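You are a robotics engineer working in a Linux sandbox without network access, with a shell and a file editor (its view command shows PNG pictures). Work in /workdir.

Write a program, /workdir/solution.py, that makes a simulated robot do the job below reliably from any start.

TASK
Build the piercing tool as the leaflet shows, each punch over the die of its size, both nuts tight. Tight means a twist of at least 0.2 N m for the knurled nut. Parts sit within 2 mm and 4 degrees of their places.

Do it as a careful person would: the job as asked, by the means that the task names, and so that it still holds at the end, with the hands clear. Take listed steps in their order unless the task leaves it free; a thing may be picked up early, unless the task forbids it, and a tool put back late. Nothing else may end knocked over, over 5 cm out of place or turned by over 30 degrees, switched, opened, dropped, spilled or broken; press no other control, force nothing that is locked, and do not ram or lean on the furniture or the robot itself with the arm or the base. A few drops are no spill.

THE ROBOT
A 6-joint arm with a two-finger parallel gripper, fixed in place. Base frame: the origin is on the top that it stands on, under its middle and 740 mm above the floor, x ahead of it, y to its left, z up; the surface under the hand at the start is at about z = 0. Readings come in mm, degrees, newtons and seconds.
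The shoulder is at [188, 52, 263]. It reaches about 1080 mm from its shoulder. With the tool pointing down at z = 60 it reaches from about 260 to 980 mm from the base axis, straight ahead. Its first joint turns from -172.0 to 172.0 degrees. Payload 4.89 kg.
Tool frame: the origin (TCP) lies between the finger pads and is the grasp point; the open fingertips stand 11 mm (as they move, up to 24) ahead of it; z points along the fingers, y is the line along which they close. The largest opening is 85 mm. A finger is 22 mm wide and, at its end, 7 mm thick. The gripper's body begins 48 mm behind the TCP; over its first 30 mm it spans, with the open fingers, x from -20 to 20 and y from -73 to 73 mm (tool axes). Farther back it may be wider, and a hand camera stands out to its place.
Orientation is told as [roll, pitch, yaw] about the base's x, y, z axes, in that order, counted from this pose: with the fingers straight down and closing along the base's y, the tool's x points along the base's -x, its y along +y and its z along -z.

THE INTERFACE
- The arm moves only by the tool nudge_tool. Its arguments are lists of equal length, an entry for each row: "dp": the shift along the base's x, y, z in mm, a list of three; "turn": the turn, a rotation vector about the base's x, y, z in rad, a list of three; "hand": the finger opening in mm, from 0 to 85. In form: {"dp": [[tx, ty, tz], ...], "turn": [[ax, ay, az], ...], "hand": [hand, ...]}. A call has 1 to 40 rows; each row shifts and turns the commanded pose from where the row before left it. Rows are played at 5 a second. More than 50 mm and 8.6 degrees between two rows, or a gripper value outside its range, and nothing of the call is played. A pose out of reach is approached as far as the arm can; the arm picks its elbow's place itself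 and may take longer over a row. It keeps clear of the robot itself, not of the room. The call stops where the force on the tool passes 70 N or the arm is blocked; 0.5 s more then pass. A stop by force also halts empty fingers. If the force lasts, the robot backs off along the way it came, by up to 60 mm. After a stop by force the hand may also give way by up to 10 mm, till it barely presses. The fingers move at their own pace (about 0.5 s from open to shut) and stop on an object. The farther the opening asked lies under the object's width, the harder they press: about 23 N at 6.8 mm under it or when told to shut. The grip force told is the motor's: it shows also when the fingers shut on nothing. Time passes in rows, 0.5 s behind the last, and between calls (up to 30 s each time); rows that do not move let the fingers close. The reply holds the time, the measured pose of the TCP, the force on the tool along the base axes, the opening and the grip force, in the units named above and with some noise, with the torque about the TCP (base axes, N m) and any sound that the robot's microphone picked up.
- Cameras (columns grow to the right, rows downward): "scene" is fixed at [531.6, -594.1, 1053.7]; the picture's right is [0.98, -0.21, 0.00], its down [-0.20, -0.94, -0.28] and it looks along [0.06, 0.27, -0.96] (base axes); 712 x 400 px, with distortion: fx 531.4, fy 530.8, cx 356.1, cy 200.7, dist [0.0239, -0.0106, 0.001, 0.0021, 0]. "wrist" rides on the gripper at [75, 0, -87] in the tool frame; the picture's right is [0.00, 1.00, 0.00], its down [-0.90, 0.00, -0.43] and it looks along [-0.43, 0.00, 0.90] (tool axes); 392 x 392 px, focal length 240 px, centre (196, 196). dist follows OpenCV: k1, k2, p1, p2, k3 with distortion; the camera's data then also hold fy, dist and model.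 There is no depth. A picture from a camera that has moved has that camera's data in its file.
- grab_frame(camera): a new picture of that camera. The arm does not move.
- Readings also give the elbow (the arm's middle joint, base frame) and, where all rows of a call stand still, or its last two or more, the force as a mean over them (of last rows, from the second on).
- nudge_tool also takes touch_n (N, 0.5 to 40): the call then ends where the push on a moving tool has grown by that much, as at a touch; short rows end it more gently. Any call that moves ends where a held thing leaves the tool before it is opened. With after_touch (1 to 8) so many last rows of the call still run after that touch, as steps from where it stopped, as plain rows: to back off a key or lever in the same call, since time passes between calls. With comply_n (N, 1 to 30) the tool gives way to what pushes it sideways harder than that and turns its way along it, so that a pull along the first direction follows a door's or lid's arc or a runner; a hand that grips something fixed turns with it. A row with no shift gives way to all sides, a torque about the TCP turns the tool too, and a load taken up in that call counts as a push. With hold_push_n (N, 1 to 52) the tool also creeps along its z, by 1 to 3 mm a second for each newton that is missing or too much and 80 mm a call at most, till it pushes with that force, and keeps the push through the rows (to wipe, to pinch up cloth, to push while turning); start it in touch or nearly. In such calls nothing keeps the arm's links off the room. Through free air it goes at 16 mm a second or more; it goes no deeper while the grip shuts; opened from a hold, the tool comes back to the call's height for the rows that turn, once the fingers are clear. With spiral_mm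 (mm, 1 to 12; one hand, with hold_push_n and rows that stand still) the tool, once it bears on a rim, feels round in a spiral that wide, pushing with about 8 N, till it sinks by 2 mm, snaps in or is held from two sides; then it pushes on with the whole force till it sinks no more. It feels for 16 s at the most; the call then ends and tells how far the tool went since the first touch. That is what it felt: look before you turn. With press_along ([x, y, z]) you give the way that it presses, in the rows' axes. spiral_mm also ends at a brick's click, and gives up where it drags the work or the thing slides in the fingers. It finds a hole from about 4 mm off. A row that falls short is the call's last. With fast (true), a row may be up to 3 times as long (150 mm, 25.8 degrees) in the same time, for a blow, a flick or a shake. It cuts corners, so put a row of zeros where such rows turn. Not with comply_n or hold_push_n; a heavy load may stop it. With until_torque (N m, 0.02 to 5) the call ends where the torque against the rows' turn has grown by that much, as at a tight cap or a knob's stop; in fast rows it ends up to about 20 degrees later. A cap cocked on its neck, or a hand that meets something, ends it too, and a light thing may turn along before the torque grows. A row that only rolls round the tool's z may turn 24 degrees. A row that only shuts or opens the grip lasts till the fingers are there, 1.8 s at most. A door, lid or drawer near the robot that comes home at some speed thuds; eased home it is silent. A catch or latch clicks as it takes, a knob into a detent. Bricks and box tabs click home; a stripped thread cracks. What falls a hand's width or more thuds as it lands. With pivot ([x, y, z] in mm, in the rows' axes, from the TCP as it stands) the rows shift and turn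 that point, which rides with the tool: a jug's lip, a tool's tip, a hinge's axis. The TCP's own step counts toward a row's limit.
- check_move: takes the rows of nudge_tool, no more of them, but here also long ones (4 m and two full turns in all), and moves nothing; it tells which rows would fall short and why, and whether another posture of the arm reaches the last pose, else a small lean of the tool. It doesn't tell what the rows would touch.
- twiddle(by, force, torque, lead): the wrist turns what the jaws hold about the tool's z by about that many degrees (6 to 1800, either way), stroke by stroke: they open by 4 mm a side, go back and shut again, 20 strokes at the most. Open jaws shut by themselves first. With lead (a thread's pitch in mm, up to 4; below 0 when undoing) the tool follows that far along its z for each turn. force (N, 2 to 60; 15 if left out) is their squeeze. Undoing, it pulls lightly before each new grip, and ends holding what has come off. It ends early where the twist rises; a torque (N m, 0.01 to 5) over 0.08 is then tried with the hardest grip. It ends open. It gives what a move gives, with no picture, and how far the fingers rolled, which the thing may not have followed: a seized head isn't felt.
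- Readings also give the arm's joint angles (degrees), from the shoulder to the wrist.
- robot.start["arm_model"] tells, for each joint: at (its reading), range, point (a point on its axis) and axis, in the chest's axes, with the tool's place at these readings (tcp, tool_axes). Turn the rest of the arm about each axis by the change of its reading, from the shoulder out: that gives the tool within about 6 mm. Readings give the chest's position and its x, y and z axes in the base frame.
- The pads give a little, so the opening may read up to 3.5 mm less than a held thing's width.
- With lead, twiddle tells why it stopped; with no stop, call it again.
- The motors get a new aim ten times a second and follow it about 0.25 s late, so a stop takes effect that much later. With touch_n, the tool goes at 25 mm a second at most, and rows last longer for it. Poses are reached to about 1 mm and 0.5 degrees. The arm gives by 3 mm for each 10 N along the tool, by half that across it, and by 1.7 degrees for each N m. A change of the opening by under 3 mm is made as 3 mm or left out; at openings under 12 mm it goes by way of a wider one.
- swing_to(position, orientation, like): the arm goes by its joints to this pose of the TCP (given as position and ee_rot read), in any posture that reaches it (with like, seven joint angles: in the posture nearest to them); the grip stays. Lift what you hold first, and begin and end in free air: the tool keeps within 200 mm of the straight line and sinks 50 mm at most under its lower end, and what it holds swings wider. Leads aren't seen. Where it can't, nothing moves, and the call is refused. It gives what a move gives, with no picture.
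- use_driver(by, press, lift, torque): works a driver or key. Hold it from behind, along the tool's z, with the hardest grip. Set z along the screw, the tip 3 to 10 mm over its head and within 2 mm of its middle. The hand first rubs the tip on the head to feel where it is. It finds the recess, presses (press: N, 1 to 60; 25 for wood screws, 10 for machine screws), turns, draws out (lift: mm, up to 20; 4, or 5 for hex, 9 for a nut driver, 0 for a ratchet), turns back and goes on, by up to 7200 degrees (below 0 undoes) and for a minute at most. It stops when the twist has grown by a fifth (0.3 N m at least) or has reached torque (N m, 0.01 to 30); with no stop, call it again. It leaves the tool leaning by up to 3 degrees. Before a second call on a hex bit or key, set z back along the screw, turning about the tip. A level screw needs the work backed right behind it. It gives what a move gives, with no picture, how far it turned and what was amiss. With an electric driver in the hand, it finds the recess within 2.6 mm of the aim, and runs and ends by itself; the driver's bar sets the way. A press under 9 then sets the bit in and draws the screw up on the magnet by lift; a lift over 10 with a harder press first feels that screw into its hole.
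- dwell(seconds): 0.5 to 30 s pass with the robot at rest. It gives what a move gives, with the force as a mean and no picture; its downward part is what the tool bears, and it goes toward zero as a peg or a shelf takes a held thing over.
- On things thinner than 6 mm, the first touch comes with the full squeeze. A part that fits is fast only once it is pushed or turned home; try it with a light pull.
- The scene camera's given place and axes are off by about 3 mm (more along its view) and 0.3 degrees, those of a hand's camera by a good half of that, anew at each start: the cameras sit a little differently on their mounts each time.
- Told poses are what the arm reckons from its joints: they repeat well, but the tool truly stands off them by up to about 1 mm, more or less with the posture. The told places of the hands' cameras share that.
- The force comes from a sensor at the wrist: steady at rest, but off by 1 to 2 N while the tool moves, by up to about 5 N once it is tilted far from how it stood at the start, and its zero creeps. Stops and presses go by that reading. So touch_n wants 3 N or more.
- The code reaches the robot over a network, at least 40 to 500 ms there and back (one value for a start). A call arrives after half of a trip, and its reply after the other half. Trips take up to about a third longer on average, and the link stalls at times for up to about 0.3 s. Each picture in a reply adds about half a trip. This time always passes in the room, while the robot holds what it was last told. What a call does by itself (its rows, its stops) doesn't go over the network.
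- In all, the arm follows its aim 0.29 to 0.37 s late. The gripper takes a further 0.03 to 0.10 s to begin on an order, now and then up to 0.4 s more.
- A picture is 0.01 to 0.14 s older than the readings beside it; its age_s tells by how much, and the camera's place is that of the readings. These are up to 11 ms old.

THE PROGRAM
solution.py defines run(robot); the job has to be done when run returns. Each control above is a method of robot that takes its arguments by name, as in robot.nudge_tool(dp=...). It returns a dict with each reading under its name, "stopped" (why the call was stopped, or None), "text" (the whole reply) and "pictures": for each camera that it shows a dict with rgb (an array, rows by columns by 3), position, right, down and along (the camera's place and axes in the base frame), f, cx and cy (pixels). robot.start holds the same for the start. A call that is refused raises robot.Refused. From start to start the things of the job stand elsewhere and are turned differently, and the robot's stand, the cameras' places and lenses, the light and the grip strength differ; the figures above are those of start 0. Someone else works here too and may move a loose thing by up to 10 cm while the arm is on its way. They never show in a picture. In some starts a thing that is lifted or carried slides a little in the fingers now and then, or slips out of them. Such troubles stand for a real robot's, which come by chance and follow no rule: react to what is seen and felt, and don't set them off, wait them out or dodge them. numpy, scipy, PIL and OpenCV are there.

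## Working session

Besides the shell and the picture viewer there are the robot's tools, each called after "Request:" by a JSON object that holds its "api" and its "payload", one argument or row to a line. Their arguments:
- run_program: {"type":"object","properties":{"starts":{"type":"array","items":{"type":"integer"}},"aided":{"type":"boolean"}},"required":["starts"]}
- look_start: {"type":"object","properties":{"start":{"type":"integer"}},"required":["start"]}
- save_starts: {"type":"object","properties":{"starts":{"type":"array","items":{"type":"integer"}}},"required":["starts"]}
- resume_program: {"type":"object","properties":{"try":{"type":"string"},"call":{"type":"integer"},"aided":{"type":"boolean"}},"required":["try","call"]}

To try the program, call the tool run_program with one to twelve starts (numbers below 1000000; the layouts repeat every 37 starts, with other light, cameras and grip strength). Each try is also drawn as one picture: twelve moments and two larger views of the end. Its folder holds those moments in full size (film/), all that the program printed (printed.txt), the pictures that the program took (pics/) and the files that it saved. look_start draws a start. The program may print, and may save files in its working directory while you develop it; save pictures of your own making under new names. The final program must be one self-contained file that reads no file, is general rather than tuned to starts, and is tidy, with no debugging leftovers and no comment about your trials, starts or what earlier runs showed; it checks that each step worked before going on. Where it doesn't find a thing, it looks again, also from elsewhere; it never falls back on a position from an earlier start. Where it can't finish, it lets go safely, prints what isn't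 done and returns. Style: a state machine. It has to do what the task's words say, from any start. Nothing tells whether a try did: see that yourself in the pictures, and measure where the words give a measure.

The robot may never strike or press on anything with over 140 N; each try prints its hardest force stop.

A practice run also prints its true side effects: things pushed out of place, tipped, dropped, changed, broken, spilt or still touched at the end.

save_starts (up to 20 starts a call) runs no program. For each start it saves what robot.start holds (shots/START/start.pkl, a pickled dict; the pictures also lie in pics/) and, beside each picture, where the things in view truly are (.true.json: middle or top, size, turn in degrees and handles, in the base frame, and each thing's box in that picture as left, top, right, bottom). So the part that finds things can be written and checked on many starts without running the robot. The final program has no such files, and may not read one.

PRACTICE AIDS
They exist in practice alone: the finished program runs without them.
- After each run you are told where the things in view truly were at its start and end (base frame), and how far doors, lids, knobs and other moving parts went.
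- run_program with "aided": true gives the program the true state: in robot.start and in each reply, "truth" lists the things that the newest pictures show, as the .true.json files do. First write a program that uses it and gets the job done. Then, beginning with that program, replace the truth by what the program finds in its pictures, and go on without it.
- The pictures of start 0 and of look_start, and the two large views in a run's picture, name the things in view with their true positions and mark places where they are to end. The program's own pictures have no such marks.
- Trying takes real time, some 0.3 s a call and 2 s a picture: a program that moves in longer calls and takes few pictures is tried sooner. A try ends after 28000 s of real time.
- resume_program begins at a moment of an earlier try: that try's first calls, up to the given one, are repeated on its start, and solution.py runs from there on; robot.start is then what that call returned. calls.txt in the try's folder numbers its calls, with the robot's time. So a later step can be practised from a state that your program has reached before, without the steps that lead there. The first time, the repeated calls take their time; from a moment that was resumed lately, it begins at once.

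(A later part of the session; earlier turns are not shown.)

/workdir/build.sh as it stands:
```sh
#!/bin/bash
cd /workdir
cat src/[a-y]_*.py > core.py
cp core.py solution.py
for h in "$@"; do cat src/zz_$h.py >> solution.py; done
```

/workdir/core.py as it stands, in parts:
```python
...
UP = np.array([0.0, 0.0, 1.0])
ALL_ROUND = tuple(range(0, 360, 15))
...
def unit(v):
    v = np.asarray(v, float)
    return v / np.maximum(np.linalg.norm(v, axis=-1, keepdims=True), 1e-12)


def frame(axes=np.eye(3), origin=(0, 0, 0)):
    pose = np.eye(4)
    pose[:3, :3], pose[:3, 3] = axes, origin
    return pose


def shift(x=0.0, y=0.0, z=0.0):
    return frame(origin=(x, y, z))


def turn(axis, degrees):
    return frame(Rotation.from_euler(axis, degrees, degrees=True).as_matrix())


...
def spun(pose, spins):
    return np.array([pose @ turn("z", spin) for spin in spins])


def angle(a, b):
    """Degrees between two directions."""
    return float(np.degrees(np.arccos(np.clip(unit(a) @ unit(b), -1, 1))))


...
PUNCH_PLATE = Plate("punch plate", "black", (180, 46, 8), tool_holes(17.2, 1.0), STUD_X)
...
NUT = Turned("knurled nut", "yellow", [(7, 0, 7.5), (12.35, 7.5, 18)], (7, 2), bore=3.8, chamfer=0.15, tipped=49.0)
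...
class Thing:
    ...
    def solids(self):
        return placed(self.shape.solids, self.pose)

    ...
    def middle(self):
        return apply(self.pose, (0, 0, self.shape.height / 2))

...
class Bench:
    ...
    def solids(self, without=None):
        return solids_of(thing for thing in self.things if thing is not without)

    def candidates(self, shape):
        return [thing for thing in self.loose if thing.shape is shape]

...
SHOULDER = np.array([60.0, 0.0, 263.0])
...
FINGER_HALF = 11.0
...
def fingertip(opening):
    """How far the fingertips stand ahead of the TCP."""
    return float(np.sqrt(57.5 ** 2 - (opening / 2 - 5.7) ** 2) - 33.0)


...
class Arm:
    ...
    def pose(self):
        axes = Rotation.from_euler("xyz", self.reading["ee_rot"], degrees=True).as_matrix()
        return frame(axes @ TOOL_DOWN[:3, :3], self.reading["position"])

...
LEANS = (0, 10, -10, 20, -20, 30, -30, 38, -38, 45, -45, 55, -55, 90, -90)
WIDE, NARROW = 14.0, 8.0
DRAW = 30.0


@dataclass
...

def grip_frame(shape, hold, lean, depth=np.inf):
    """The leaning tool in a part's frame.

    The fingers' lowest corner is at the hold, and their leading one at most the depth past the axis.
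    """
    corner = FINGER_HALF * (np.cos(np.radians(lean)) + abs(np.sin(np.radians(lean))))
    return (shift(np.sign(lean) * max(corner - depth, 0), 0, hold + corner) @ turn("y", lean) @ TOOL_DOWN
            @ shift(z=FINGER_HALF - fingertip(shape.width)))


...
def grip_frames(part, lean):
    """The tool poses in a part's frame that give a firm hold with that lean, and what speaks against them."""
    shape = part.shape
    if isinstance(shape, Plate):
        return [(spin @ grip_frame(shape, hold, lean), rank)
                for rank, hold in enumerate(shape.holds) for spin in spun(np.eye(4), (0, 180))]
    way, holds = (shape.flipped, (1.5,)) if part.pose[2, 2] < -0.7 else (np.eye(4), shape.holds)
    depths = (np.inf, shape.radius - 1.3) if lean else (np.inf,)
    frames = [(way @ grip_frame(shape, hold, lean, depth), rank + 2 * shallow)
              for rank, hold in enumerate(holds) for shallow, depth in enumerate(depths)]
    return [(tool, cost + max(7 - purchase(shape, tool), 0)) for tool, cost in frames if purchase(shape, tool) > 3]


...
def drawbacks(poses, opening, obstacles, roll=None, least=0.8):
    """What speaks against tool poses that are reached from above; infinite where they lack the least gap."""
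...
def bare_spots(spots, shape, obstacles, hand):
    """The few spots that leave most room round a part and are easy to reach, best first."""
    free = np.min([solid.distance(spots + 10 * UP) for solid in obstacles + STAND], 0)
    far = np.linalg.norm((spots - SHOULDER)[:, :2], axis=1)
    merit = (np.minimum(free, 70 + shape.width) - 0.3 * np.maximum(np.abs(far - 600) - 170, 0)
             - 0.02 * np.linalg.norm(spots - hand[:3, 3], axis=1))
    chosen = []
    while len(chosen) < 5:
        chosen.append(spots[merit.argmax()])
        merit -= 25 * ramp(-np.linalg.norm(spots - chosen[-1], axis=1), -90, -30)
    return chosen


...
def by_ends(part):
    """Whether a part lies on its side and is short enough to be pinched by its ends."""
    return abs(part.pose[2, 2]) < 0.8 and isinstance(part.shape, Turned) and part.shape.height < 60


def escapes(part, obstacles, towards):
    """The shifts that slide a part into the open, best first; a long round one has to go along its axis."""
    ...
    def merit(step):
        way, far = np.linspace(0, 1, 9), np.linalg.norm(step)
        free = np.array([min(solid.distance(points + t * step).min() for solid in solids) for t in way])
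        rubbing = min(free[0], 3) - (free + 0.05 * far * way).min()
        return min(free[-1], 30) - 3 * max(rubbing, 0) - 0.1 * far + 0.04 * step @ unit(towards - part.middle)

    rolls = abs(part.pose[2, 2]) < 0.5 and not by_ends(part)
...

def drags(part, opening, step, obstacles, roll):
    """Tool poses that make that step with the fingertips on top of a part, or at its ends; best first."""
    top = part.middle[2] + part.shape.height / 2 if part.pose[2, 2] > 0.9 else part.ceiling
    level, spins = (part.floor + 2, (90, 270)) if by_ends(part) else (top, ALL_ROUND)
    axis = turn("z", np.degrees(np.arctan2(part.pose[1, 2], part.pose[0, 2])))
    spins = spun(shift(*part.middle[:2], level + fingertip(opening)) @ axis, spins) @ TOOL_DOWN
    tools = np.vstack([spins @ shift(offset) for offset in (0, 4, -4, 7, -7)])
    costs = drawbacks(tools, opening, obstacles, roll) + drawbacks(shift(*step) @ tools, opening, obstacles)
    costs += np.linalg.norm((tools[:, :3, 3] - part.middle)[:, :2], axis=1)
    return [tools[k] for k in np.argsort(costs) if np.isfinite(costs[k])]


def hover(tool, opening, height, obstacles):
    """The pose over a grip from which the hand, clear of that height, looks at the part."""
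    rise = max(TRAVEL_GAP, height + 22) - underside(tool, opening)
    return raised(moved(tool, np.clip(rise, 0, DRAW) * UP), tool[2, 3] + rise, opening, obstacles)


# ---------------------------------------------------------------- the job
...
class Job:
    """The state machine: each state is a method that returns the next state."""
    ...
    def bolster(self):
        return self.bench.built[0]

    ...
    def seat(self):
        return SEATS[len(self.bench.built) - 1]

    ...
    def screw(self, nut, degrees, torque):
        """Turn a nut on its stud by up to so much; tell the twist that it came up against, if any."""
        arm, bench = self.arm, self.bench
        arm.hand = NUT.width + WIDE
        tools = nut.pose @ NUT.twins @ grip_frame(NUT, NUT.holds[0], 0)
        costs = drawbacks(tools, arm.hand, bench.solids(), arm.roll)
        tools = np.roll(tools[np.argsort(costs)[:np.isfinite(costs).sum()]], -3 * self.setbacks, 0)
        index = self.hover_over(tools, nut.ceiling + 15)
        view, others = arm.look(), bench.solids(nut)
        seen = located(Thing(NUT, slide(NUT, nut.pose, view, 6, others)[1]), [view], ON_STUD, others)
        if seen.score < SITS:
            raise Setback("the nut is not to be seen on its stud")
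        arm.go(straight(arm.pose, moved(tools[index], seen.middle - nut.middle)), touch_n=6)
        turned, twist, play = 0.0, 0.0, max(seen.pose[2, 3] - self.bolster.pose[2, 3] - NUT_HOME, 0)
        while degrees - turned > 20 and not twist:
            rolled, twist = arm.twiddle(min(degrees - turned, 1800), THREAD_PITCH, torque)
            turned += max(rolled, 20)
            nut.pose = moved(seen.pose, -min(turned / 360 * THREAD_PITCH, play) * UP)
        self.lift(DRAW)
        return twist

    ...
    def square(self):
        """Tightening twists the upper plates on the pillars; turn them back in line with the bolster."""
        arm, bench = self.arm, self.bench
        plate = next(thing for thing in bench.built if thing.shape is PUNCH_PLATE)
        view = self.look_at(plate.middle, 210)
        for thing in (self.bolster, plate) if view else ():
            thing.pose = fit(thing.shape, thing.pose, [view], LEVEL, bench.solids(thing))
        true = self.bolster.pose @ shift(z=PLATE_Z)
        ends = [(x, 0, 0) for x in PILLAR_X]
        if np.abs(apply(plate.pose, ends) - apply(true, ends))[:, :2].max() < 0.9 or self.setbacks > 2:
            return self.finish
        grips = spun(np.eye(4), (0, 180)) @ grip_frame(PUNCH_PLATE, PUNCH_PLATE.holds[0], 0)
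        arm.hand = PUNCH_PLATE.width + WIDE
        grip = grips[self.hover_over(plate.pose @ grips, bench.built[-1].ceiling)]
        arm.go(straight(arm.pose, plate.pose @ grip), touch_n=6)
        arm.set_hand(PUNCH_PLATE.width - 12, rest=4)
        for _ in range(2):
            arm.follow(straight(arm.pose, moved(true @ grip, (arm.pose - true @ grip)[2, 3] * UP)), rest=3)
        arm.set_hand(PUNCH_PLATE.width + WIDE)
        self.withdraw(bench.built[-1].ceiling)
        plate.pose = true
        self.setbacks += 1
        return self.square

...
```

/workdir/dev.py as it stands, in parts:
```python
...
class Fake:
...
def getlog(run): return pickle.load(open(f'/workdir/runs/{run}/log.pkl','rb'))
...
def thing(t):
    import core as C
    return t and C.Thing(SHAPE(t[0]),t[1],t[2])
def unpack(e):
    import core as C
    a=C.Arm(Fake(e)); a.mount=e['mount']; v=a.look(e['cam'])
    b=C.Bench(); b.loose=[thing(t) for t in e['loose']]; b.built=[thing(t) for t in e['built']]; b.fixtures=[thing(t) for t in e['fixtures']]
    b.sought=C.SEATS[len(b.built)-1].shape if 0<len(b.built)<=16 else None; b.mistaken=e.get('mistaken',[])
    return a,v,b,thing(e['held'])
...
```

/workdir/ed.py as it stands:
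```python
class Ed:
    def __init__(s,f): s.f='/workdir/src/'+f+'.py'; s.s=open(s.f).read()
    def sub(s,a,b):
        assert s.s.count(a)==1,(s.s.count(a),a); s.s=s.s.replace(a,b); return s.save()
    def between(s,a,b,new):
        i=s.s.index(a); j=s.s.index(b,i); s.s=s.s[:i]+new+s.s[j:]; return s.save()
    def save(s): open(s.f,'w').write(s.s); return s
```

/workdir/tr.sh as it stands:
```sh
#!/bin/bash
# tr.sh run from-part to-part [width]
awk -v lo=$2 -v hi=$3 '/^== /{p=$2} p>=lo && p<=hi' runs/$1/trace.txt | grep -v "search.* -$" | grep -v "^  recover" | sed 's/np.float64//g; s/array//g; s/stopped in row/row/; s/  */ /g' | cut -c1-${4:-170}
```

```bash
cd /workdir; ./tr.sh 040_start122 16 16 200 | head -40; ./py t_g.py 040_start122:$(grep -m1 'approach.*nut is out of reach' runs/040_start122/trace.txt | sed 's/.*#\([0-9]*\)-.*/\1/') | cut -c1-160 | tail -n +2 | head -70
```

```text
== 16 knurled nut #334 t=669.2
 sight #336-337 [ 878.6 -495. -0. ] 0.77 lean 20 cost 2.6
 #340 nudge [] pos [873.8, -494.6, 63.9] F [-0.6, -0.3, -0.6] o 12.4 g 0.1 | row 1: the held thing left the tool 
 !! pick #337-340 t=679.9: row 1: the held thing left the tool; the commanded pose is now the me 
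 search #344-347 [(([ 881.5, -475.3, 12.3]), (0.61), '')]
 !! approach #347-347 t=686.9: the knurled nut is out of reach 
 search #349-352 [(([ 882.1, -475. , 12.4]), (0.62), '')]
 !! drag #352-352 t=692.4: there is no clear way for the hand 
 search #354-357 [(([ 881.8, -475.3, 12.4]), (0.62), '')]
 !! approach #357-357 t=699.9: the knurled nut is out of reach 
 search #359-362 [(([ 882. , -475.2, 12.3]), (0.63), '')]
 !! drag #362-362 t=707.3: there is no clear way for the hand 
 search #364-367 [(([ 881.5, -475.4, 12.4]), (0.65), '')]
 !! approach #367-367 t=716.4: the knurled nut is out of reach 
 !! search #430-433 t=836.2: the knurled nut is not to be seen [nut 0.00 [ 596.6 -330.5 105.2]]
 check would fall short: row 8 (row 8: the arm would meet the robot's body; short by 21.0 mm and 4.0 degrees; no clear posture reaches the last pos
 check would fall short: row 29 (row 29: the arm would meet the robot's body; short by 16.0 mm and 0.0 degrees; no clear posture reaches the last p
 check would fall short: row 31 (row 31: the arm would meet the robot's body; short by 17.0 mm and 0.0 degrees; no clear posture reaches the last p
 !! search #498-501 t=951.0: the knurled nut is not to be seen [nut 0.00 [ 596.6 -330.5 105.2]]
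 !! search #563-566 t=1062.4: the knurled nut is not to be seen [nut 0.00 [ 596.6 -330.5 105.2]]
 !! search #628-631 t=1167.7: the knurled nut is not to be seen [nut 0.00 [ 596.6 -330.5 105.2]]
 give_up #631-632 
real 1683 cpu 130 sim 1170.1
[ 878.6 -495.     9. ] [0. 0. 1.] 23 0.3957221508026123
   2.5 True [ 0.3 -0.  -0.9] [ 874.1 -495.    33.4]
   3.0 True [ 0.3 -0.1 -0.9] [ 874.3 -493.9   33.4]
   4.5 True [ 0.1 -0.3 -0.9] [ 877.5 -490.7   33.4]
   4.5 True [ 0.3 -0.  -0.9] [ 874.1 -495.    28.4]
   4.5 True [ 0.3 -0.  -0.9] [ 871.1 -495.    33.4]
   5.0 True [ 0.3 -0.1 -0.9] [ 874.3 -493.9   28.4]
   5.0 True [ 0.3 -0.1 -0.9] [ 871.4 -493.1   33.4]
   5.7 True [ 0.2 -0.3 -0.9] [ 876.4 -491.2   33.4]
0 0 purch 10.5 best gap -inf leaflet [-0. -0. -1.] 
0 1 purch 10.5 best gap -inf leaflet [-0. -0. -1.] 
10 0 purch 9.25 best gap -6.7 leaflet [ 0.1 -0.1 -1. ] 
10 2 purch 9.0 best gap -4.6 leaflet [ 0.1 -0.1 -1. ] 
10 1 purch 10.5 best gap -8.0 leaflet [ 0.1 -0.1 -1. ] 
10 3 purch 10.5 best gap -5.9 leaflet [ 0.1 -0.1 -1. ] 
-10 0 purch 9.25 best gap -6.7 leaflet [ 0.1 -0.1 -1. ] 
-10 2 purch 9.0 best gap -4.6 leaflet [ 0.1 -0.1 -1. ] 
-10 1 purch 10.5 best gap -8.0 leaflet [ 0.1 -0.1 -1. ] 
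-10 3 purch 10.5 best gap -5.9 leaflet [ 0.1 -0.1 -1. ] 
20 0 purch 8.5 best gap 4.1 self [ 0.1 -0.3 -0.9] (True, np.float64(0.0))
20 2 purch 7.25 best gap 4.0 self [ 0.3 -0.2 -0.9] (True, np.float64(0.0))
20 1 purch 10.5 best gap 2.6 bench [ 0.3 -0.  -0.9] (True, np.float64(0.0))
20 3 purch 10.5 best gap 2.6 bench [ 0.3 -0.  -0.9] (True, np.float64(0.0))
-20 0 purch 8.5 best gap 4.1 self [ 0.1 -0.3 -0.9] (True, np.float64(0.0))
-20 2 purch 7.25 best gap 4.0 self [ 0.3 -0.2 -0.9] (True, np.float64(0.0))
-20 1 purch 10.5 best gap 2.6 bench [ 0.3 -0.  -0.9] (True, np.float64(0.0))
-20 3 purch 10.5 best gap 2.6 bench [ 0.3 -0.  -0.9] (True, np.float64(0.0))
30 0 purch 8.5 best gap 4.0 self [ 0.5 -0.  -0.9] (True, np.float64(0.0))
30 2.75 purch 6.25 best gap 4.0 self [ 0.5 -0.1 -0.9] (True, np.float64(0.0))
30 1 purch 10.5 best gap 2.5 bench [ 0.5  0.1 -0.9] (True, np.float64(0.0))
30 3 purch 10.5 best gap 2.5 bench [ 0.5  0.1 -0.9] (True, np.float64(0.0))
-30 0 purch 8.5 best gap 4.0 self [ 0.5 -0.  -0.9] (True, np.float64(0.0))
-30 2.75 purch 6.25 best gap 4.0 self [ 0.5 -0.1 -0.9] (True, np.float64(0.0))
-30 1 purch 10.5 best gap 2.5 bench [ 0.5  0.1 -0.9] (True, np.float64(0.0))
-30 3 purch 10.5 best gap 2.5 bench [ 0.5  0.1 -0.9] (True, np.float64(0.0))
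38 0 purch 9.5 best gap 4.1 self [ 0.6 -0.  -0.8] (True, np.float64(0.0))
38 3.0 purch 6.0 best gap 4.1 self [ 0.6 -0.  -0.8] (True, np.float64(0.0))
38 1 purch 10.5 best gap 2.5 bench [ 0.6  0.2 -0.8] (True, np.float64(0.0))
38 3 purch 10.5 best gap 2.5 bench [ 0.6  0.2 -0.8] (True, np.float64(0.0))
-38 0 purch 9.5 best gap 4.1 self [ 0.6 -0.  -0.8] (True, np.float64(0.0))
-38 3.0 purch 6.0 best gap 4.1 self [ 0.6 -0.  -0.8] (True, np.float64(0.0))
-38 1 purch 10.5 best gap 2.5 bench [ 0.6  0.2 -0.8] (True, np.float64(0.0))
-38 3 purch 10.5 best gap 2.5 bench [ 0.6  0.2 -0.8] (True, np.float64(0.0))
45 0 purch 10.5 best gap 4.0 self [ 0.7 -0.2 -0.7] (True, np.float64(0.0))
45 2.75 purch 6.25 best gap 4.0 self [ 0.7 -0.  -0.7] (True, np.float64(0.0))
45 1 purch 10.5 best gap 2.4 bench [ 0.7  0.2 -0.7] (True, np.float64(0.0))
45 3 purch 10.5 best gap 2.4 bench [ 0.7  0.2 -0.7] (True, np.float64(0.0))
-45 0 purch 10.5 best gap 4.0 self [ 0.7 -0.  -0.7] (True, np.float64(0.0))
-45 2.75 purch 6.25 best gap 4.0 self [ 0.7 -0.  -0.7] (True, np.float64(0.0))
-45 1 purch 10.5 best gap 2.4 bench [ 0.7  0.2 -0.7] (True, np.float64(0.0))
-45 3 purch 10.5 best gap 2.4 bench [ 0.7  0.2 -0.7] (True, np.float64(0.0))
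55 0 purch 9.0 best gap 0.6 leaflet [ 0.8 -0.  -0.6] (True, np.float64(0.0))
55 2 purch 8.75 best gap 1.7 leaflet [ 0.8 -0.  -0.6] (True, np.float64(0.0))
55 1 purch 10.5 best gap -0.9 leaflet [ 0.8 -0.  -0.6] (True, np.float64(0.0))
55 3 purch 10.5 best gap 0.2 leaflet [ 0.8 -0.  -0.6] (True, np.float64(0.0))
-55 0 purch 9.0 best gap -7.1 bench [ 0.8  0.2 -0.6] 
-55 2 purch 8.75 best gap -7.1 bench [ 0.8  0.2 -0.6] 
-55 1 purch 10.5 best gap -12.1 bench [ 0.8  0.2 -0.6] 
-55 3 purch 10.5 best gap -12.1 bench [ 0.8  0.2 -0.6] 
90 0 purch 10.5 best gap -inf leaflet [-1.  0.  0.] 
90 2 purch 10.5 best gap -inf leaflet [-1.  0.  0.] 
90 1 purch 10.5 best gap -inf leaflet [-1.  0.  0.] 
90 3 purch 10.5 best gap -inf leaflet [-1.  0.  0.] 
-90 0 purch 10.5 best gap -142.0 bench [ 1.  -0.3 -0. ] 
-90 2 purch 10.5 best gap -142.0 bench [ 1.  -0.3 -0. ] 
-90 1 purch 10.5 best gap -147.0 bench [ 1.  -0.3 -0. ] 
-90 3 purch 10.5 best gap -147.0 bench [ 1.  -0.3 -0. ] 
```

```bash
cd /workdir && grep -n "grip_frame(" src/*.py t_*.py | cut -c1-150 && python3 - <<'E'
from ed import Ed
e=Ed('e_grips')
e.sub('''def grip_frame(shape, hold, lean, depth=np.inf):
    """The leaning tool in a part's frame.
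''','''def grip_frame(width, hold, lean=0, depth=np.inf):
    """The leaning tool in the frame of a part of that width.
''')
e.sub('@ shift(z=FINGER_HALF - fingertip(shape.width)))','@ shift(z=FINGER_HALF - fingertip(width)))')
e.sub('spin @ grip_frame(shape, hold, lean), rank','spin @ grip_frame(shape.width, hold, lean), rank')
e.sub('way @ grip_frame(shape, hold, lean, depth)','way @ grip_frame(shape.width, hold, lean, depth)')
e.sub('''        return min(free[-1], 30) - 3 * max(rubbing, 0) - 0.1 * far + 0.04 * step @ unit(towards - part.middle)
''','''        beyond = np.linalg.norm((part.middle + step - SHOULDER)[:2]) - EASY_REACH
        return (min(free[-1], 30) - 3 * max(rubbing, 0) - 0.3 * max(beyond, 0)
                - 0.1 * far + 0.04 * step @ unit(towards - part.middle))
''')
e.sub('DRAW = 30.0\n','DRAW = 30.0\nEASY_REACH = 770.0\n')
e.between('def drags(','def hover(','''def drags(part, opening, step, obstacles, roll):
    """Tool poses that make that step with the fingertips on top of a part, or at its ends; best first."""
    top = part.middle[2] + part.shape.height / 2 if part.pose[2, 2] > 0.9 else part.ceiling
    spins, hands = ALL_ROUND, [grip_frame(opening, top)]
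    if by_ends(part):
        spins, hands = (90, 270), [grip_frame(part.shape.height, part.floor + 1.5, lean) for lean in LEANS[:11]]
    axis = turn("z", np.degrees(np.arctan2(part.pose[1, 2], part.pose[0, 2])))
    spins = spun(shift(*part.middle[:2]) @ axis, spins)
    ways = [(offset, hand) for offset in (0, 4, -4, 7, -7) for hand in hands]
    tools = np.vstack([spins @ shift(offset) @ hand for offset, hand in ways])
    costs = np.repeat([abs(offset) + angle(hand[:3, 2], -UP) / 8 for offset, hand in ways], len(spins))
    for share in np.linspace(0, 1, int(np.linalg.norm(step) / 35) + 2):
        fits = np.isfinite(costs)
        costs[fits] += drawbacks(shift(*share * step) @ tools[fits], opening, obstacles, roll)
    return [tools[k] for k in np.argsort(costs) if np.isfinite(costs[k])]


''')
e.sub('np.maximum(np.abs(far - 600) - 170, 0)','np.maximum(np.maximum(far - EASY_REACH, 430 - far), 0)')
e=Ed('f_job')
e.sub('grip_frame(NUT, NUT.holds[0], 0)','grip_frame(NUT.width, NUT.holds[0])')
e.sub('grip_frame(PUNCH_PLATE, PUNCH_PLATE.holds[0], 0)','grip_frame(PUNCH_PLATE.width, PUNCH_PLATE.holds[0])')
E
cat src/zz_resume.py mkres.py src/zz_drop.py; ./build.sh dev
cat > t_drag.py <<'E'
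from dev import *; import core as C, sys, time
np.set_printoptions(precision=1,suppress=True,linewidth=200)
for a in sys.argv[1:]:
    run,n=a.split(':'); e=[e for e in getlog(run) if e['n']>=int(n)][0]
    arm,v,b,h=unpack(e); job=C.Job(Fake(e)); job.arm,job.bench=arm,b
    part=b.candidates(job.seat.shape)[0] if b.candidates(job.seat.shape) else thing(e['part']); obstacles=b.solids(part); t0=time.time()
    print(part.shape.name,part.middle,part.pose[:3,2].round(2))
    opening=part.shape.height + C.WIDE if C.by_ends(part) else max(part.shape.width - 30, 0)
    for step in C.escapes(part,obstacles,job.bolster.middle)[:8]:
        print(step,[(t[:3,2].round(2),t[:3,3]) for t in C.drags(part,opening,step,obstacles,arm.roll)[:2]])
    print(time.time()-t0)
E
./py t_drag.py 040_start122:352 039_start104:362
```

```text
src/e_grips.py:21:def grip_frame(shape, hold, lean, depth=np.inf):
src/e_grips.py:42:        return [(spin @ grip_frame(shape, hold, lean), rank)
src/e_grips.py:46:    frames = [(way @ grip_frame(shape, hold, lean, depth), rank + 2 * shallow)
src/f_job.py:421:        tools = nut.pose @ NUT.twins @ grip_frame(NUT, NUT.holds[0], 0)
src/f_job.py:465:        grips = spun(np.eye(4), (0, 180)) @ grip_frame(PUNCH_PLATE, PUNCH_PLATE.holds[0], 0)
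src/zz_far.py:10:    frames = np.array([part.pose @ turn('z', s) @ grip_frame(part.shape, 9.5, -42) for s in range(0, 360, 5)])
src/zz_probe.py:8:        tools = nut.pose @ NUT.twins @ grip_frame(NUT, NUT.holds[0], 0)
t_why.py:8:        fr=np.array([p.pose@turn('z',sp)@grip_frame(p.shape,p.shape.holds[0],lean) for sp in p.shape.spins])

import json
def restore(robot):
    cfg = min(json.load(open('/workdir/tmp/resume.json')), key=lambda c: np.linalg.norm(np.subtract(c['pos'], robot.start['position'])))
    e = [e for e in pickle.load(open(f"/workdir/runs/{cfg['run']}/log.pkl", 'rb')) if e['n'] <= cfg['n']][-1]
    SH = {s.name: s for s in PLATES + TURNED + [BOLSTER, HOLDER, RAILS, LEAFLET, UNKNOWN]}
    T = lambda t: t and Thing(SH[t[0]], t[1], t[2])
    tap = Tap(robot); tap.n = cfg['n']; tap.start = tap.last = robot.start if 'position' in robot.start else e['state']
    job = tap.job = Job(tap); b = job.bench
    b.loose, b.built, b.fixtures = ([T(t) for t in e[k]] for k in ('loose', 'built', 'fixtures'))
    job.arm.mount, job.held, job.place = e['mount'], T(e['held']), e['place']
    job.arm.hand = job.held.shape.width - 12 if job.held else job.arm.opening
    job.resume = job.approach if len(b.built) <= 16 else job.tighten; b.sought = job.seat.shape if len(b.built) <= 16 else None; job.slack_nuts = [t for t in b.built if t.shape is NUT] * 2
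    if cfg.get('at'): job.last_seen[job.seat.shape] = np.array(cfg['at'], float)
    if cfg.get('parts'):
        goal = len(b.built) + cfg['parts']; nxt = job.next_part
        def next_part(): return None if len(b.built) >= goal else nxt()
        job.next_part = next_part
    return tap, job, cfg
def finish_dev(tap):
    pickle.dump(tap.log, open('log.pkl', 'wb')); pickle.dump(tap.moves, open('moves.pkl', 'wb'))
def run(robot):
    tap, job, cfg = restore(robot)
    job.find_bolster = getattr(job, cfg['state'])
    try: job.run()
    except Exception: traceback.print_exc(); tap.say(traceback.format_exc())
    finish_dev(tap)
# usage: mkres.py run:n:state[:parts[:x,y]] ...   (n must be a move call)
import sys, json, pickle
out=[]
for a in sys.argv[1:]:
    run,n,state,*rest=a.split(':'); M=pickle.load(open(f'runs/{run}/moves.pkl','rb'))
    m=[m for m in M if m['n']<=int(n)][-1]
    out.append(dict(run=run,n=m['n'],state=state,pos=list(map(float,m['position'])),parts=int(rest[0]) if rest else 0,at=[*map(float,rest[1].split(',')),10] if len(rest)>1 else None))
    print(run,m['n'])
json.dump(out,open('tmp/resume.json','w'))

# test harness: lets go of the part now and then while it is carried, to exercise the recovery
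import random
DROP_P = {True: 0.15, False: 0.35}
_carry = Job.carry
def carry(self, places, offsets):
    tap = self.arm.robot; key = len(self.bench.built)
    if 'rng' not in tap.__dict__: tap.rng = random.Random(int(sum(tap.start['position']) * 10) + int(tap.start['pictures']['scene']['rgb'].sum())); tap.done = set()
    first = key not in tap.done; tap.done.add(key)
    if not (first and tap.tag == 'aim' and tap.rng.random() < DROP_P[isinstance(self.held.shape, Plate)]):
        return _carry(self, places, offsets)
    arm = self.arm; play = arm.play
    def dropping(shifts, turns=None, rest=0, **k):
        del arm.play
        n = tap.rng.randint(1, max(min(len(shifts) - 4, 10), 1)); hand = arm.hand
        hands = [float(hand)] * n + [self.held.shape.width + 4.0] * 2
        rows = [[float(v) for v in r] for r in (list(shifts) + [[0, 0, 0]] * 2)[:n + 2]]; tr = [[float(v) for v in r] for r in (list(turns) + [[0, 0, 0]] * 2)[:n + 2]]
        arm.reading = tap.nudge_tool(dp=rows[-40:], turn=tr[-40:], hand=hands[-40:])
        arm.play([], rest=3)
        tap.say(f"  DROP {self.held.shape.name} row {n}/{len(shifts)} at {apply(inverse(self.bolster.pose), self.carried.middle)}")
        return 'the held thing left the tool (test)'
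    arm.play = dropping
    try: _carry(self, places, offsets)
    finally: arm.__dict__.pop('play', None)
Job.carry = carry
_recover = Job.recover
def recover(self):
    tap = self.arm.robot
    if self.setbacks >= 11 and not self.held and self.resume in (self.approach, self.check) and self.seat.shape in (*BUSHES, *PUNCHES, NUT):
        tap.say('  SKIP', self.seat.shape.name); print('SKIP', self.seat.shape.name)
        self.withdraw(120)
        self.bench.built.append(Thing(self.seat.shape, self.seat_pose)); self.spots = []
        return self.next_part
    return _recover(self)
Job.recover = recover
knurled nut [ 881.5 -475.3   12.3] [0.1 1.  0. ]
[-121.2   70.     0. ] [(array([ 0.3, -0.1, -0.9]), array([ 877. , -474.6,   28.2])), (array([ 0.5, -0.1, -0.9]), array([ 874.9, -474.3,   28.1]))]
[-135.2   36.2    0. ] [(array([ 0.3, -0.1, -0.9]), array([ 877. , -474.6,   28.2])), (array([ 0.5, -0.1, -0.9]), array([ 874.9, -474.3,   28.1]))]
[-99.  99.   0.] [(array([ 0.3, -0.1, -0.9]), array([ 877. , -474.6,   28.2])), (array([ 0.5, -0.1, -0.9]), array([ 874.9, -474.3,   28.1]))]
[-140.    0.    0.] [(array([ 0.3, -0.1, -0.9]), array([ 877. , -474.6,   28.2])), (array([ 0.5, -0.1, -0.9]), array([ 874.9, -474.3,   28.1]))]
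[-95.3  55.    0. ] [(array([ 0.3, -0.1, -0.9]), array([ 877. , -474.6,   28.2])), (array([ 0.5, -0.1, -0.9]), array([ 874.9, -474.3,   28.1]))]
[-70.  121.2   0. ] [(array([ 0.3, -0.1, -0.9]), array([ 877. , -474.6,   28.2])), (array([ 0.5, -0.1, -0.9]), array([ 874.9, -474.3,   28.1]))]
[-106.3   28.5    0. ] [(array([ 0.3, -0.1, -0.9]), array([ 877. , -474.6,   28.2])), (array([ 0.5, -0.1, -0.9]), array([ 874.9, -474.3,   28.1]))]
[-77.8  77.8   0. ] [(array([ 0.3, -0.1, -0.9]), array([ 877. , -474.6,   28.2])), (array([ 0.5, -0.1, -0.9]), array([ 874.9, -474.3,   28.1]))]
2.807487726211548
backing plate [ 401.4 -558.7    6.4] [-0. -0.  1.]
[26. 15.  0.] [(array([ 0.,  0., -1.]), array([ 401.4, -558.7,   35.9])), (array([ 0.,  0., -1.]), array([ 401.4, -558.7,   35.9]))]
[29.   7.8  0. ] [(array([ 0.,  0., -1.]), array([ 401.4, -558.7,   35.9])), (array([ 0.,  0., -1.]), array([ 401.4, -558.7,   35.9]))]
[ 26. -15.   0.] [(array([ 0.,  0., -1.]), array([ 401.4, -558.7,   35.9])), (array([ 0.,  0., -1.]), array([ 401.4, -558.7,   35.9]))]
[30.  0.  0.] [(array([ 0.,  0., -1.]), array([ 401.4, -558.7,   35.9])), (array([ 0.,  0., -1.]), array([ 401.4, -558.7,   35.9]))]
[29.  -7.8  0. ] [(array([ 0.,  0., -1.]), array([ 401.4, -558.7,   35.9])), (array([ 0.,  0., -1.]), array([ 401.4, -558.7,   35.9]))]
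[21.2 21.2  0. ] [(array([ 0.,  0., -1.]), array([ 401.4, -558.7,   35.9])), (array([ 0.,  0., -1.]), array([ 401.4, -558.7,   35.9]))]
[27.5 47.6  0. ] [(array([ 0.,  0., -1.]), array([ 401.4, -558.7,   35.9])), (array([ 0.,  0., -1.]), array([ 401.4, -558.7,   35.9]))]
[ 21.2 -21.2   0. ] [(array([ 0.,  0., -1.]), array([ 401.4, -558.7,   35.9])), (array([ 0.,  0., -1.]), array([ 401.4, -558.7,   35.9]))]
1.8023545742034912
```

```bash
cd /workdir && sed -i 's/part.floor + 1.5, lean) for lean in LEANS\[:11\]/part.floor + 1, lean) for lean in LEANS[:11]/' src/e_grips.py && ./build.sh dev resume quick && python3 mkres.py 040_start122:349:search:1:881,-475
```

```text
040_start122 349
```

Request:
{"api": "resume_program", "payload": {
  "try": "040_start122",
  "call": 349
}}

```text
start 122: the program ran to its end; ended at 753 s after 36 calls; force stops 0; side effects: none; picture: runs/041_start122/film.png
truly, at the start (base frame, mm): guide pillar middle [750.0, -240.0, 48.0], turned 0.0 degrees; guide pillar middle [795.0, -240.0, 48.0], turned 0.0 degrees; small die bush middle [835.0, -293.0, 9.0], turned 80.0 degrees; medium die bush middle [1010.0, -251.0, 9.0], turned -47.0 degrees; large die bush middle [947.0, -181.0, 9.0], turned 135.0 degrees; die plate middle [270.0, -298.0, 15.0], turned 0.0 degrees; stripper plate middle [270.0, -446.0, 15.0], turned 0.0 degrees; die spring middle [786.0, -466.0, 15.0], turned 153.0 degrees; die spring middle [696.0, -391.0, 15.0], turned 107.0 degrees; punch plate middle [270.0, -224.0, 29.0], turned 0.0 degrees; small punch middle [885.0, -240.0, 31.0], turned 0.0 degrees; medium punch middle [744.0, -412.0, 27.0], turned 118.0 degrees; large punch middle [890.0, -374.0, 27.0], turned 2.0 degrees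; backing plate middle [270.0, -372.0, 15.0], turned 0.0 degrees; knurled nut middle [878.0, -495.0, 9.0], turned 22.0 degrees; knurled nut middle [778.0, -533.0, 9.0], turned 86.0 degrees
truly, at the end (base frame, mm): guide pillar middle [622.0, -330.0, 48.0], turned -12.0 degrees; die plate middle [550.0, -330.0, 27.0], turned 0.0 degrees; stripper plate middle [550.0, -331.0, 36.0], turned 0.0 degrees; punch plate middle [550.0, -331.0, 90.0], turned 0.0 degrees; backing plate middle [550.0, -331.0, 94.0], turned 0.0 degrees; knurled nut middle [596.0, -331.0, 114.0], turned -83.0 degrees; knurled nut middle [504.0, -330.0, 109.0], turned -35.0 degrees; tool bolster middle [550.0, -330.0, 11.0], turned 0.0 degrees; piercing tool leaflet middle [478.0, -26.0, 133.0], turned 21.0 degrees
approach: the knurled nut is out of reach
```

```bash
cd /workdir && cat src/zz_quick.py && ./build.sh && cp solution.py tmp/v041_clean.py && ./build.sh dev quick drop
```

```text
def _rd(self):
    return self.next_part
_rd.__name__ = 'run_down'; Job.run_down = _rd
def _ti(self):
    return self.finish
_ti.__name__ = 'tighten'; Job.tighten = _ti
```

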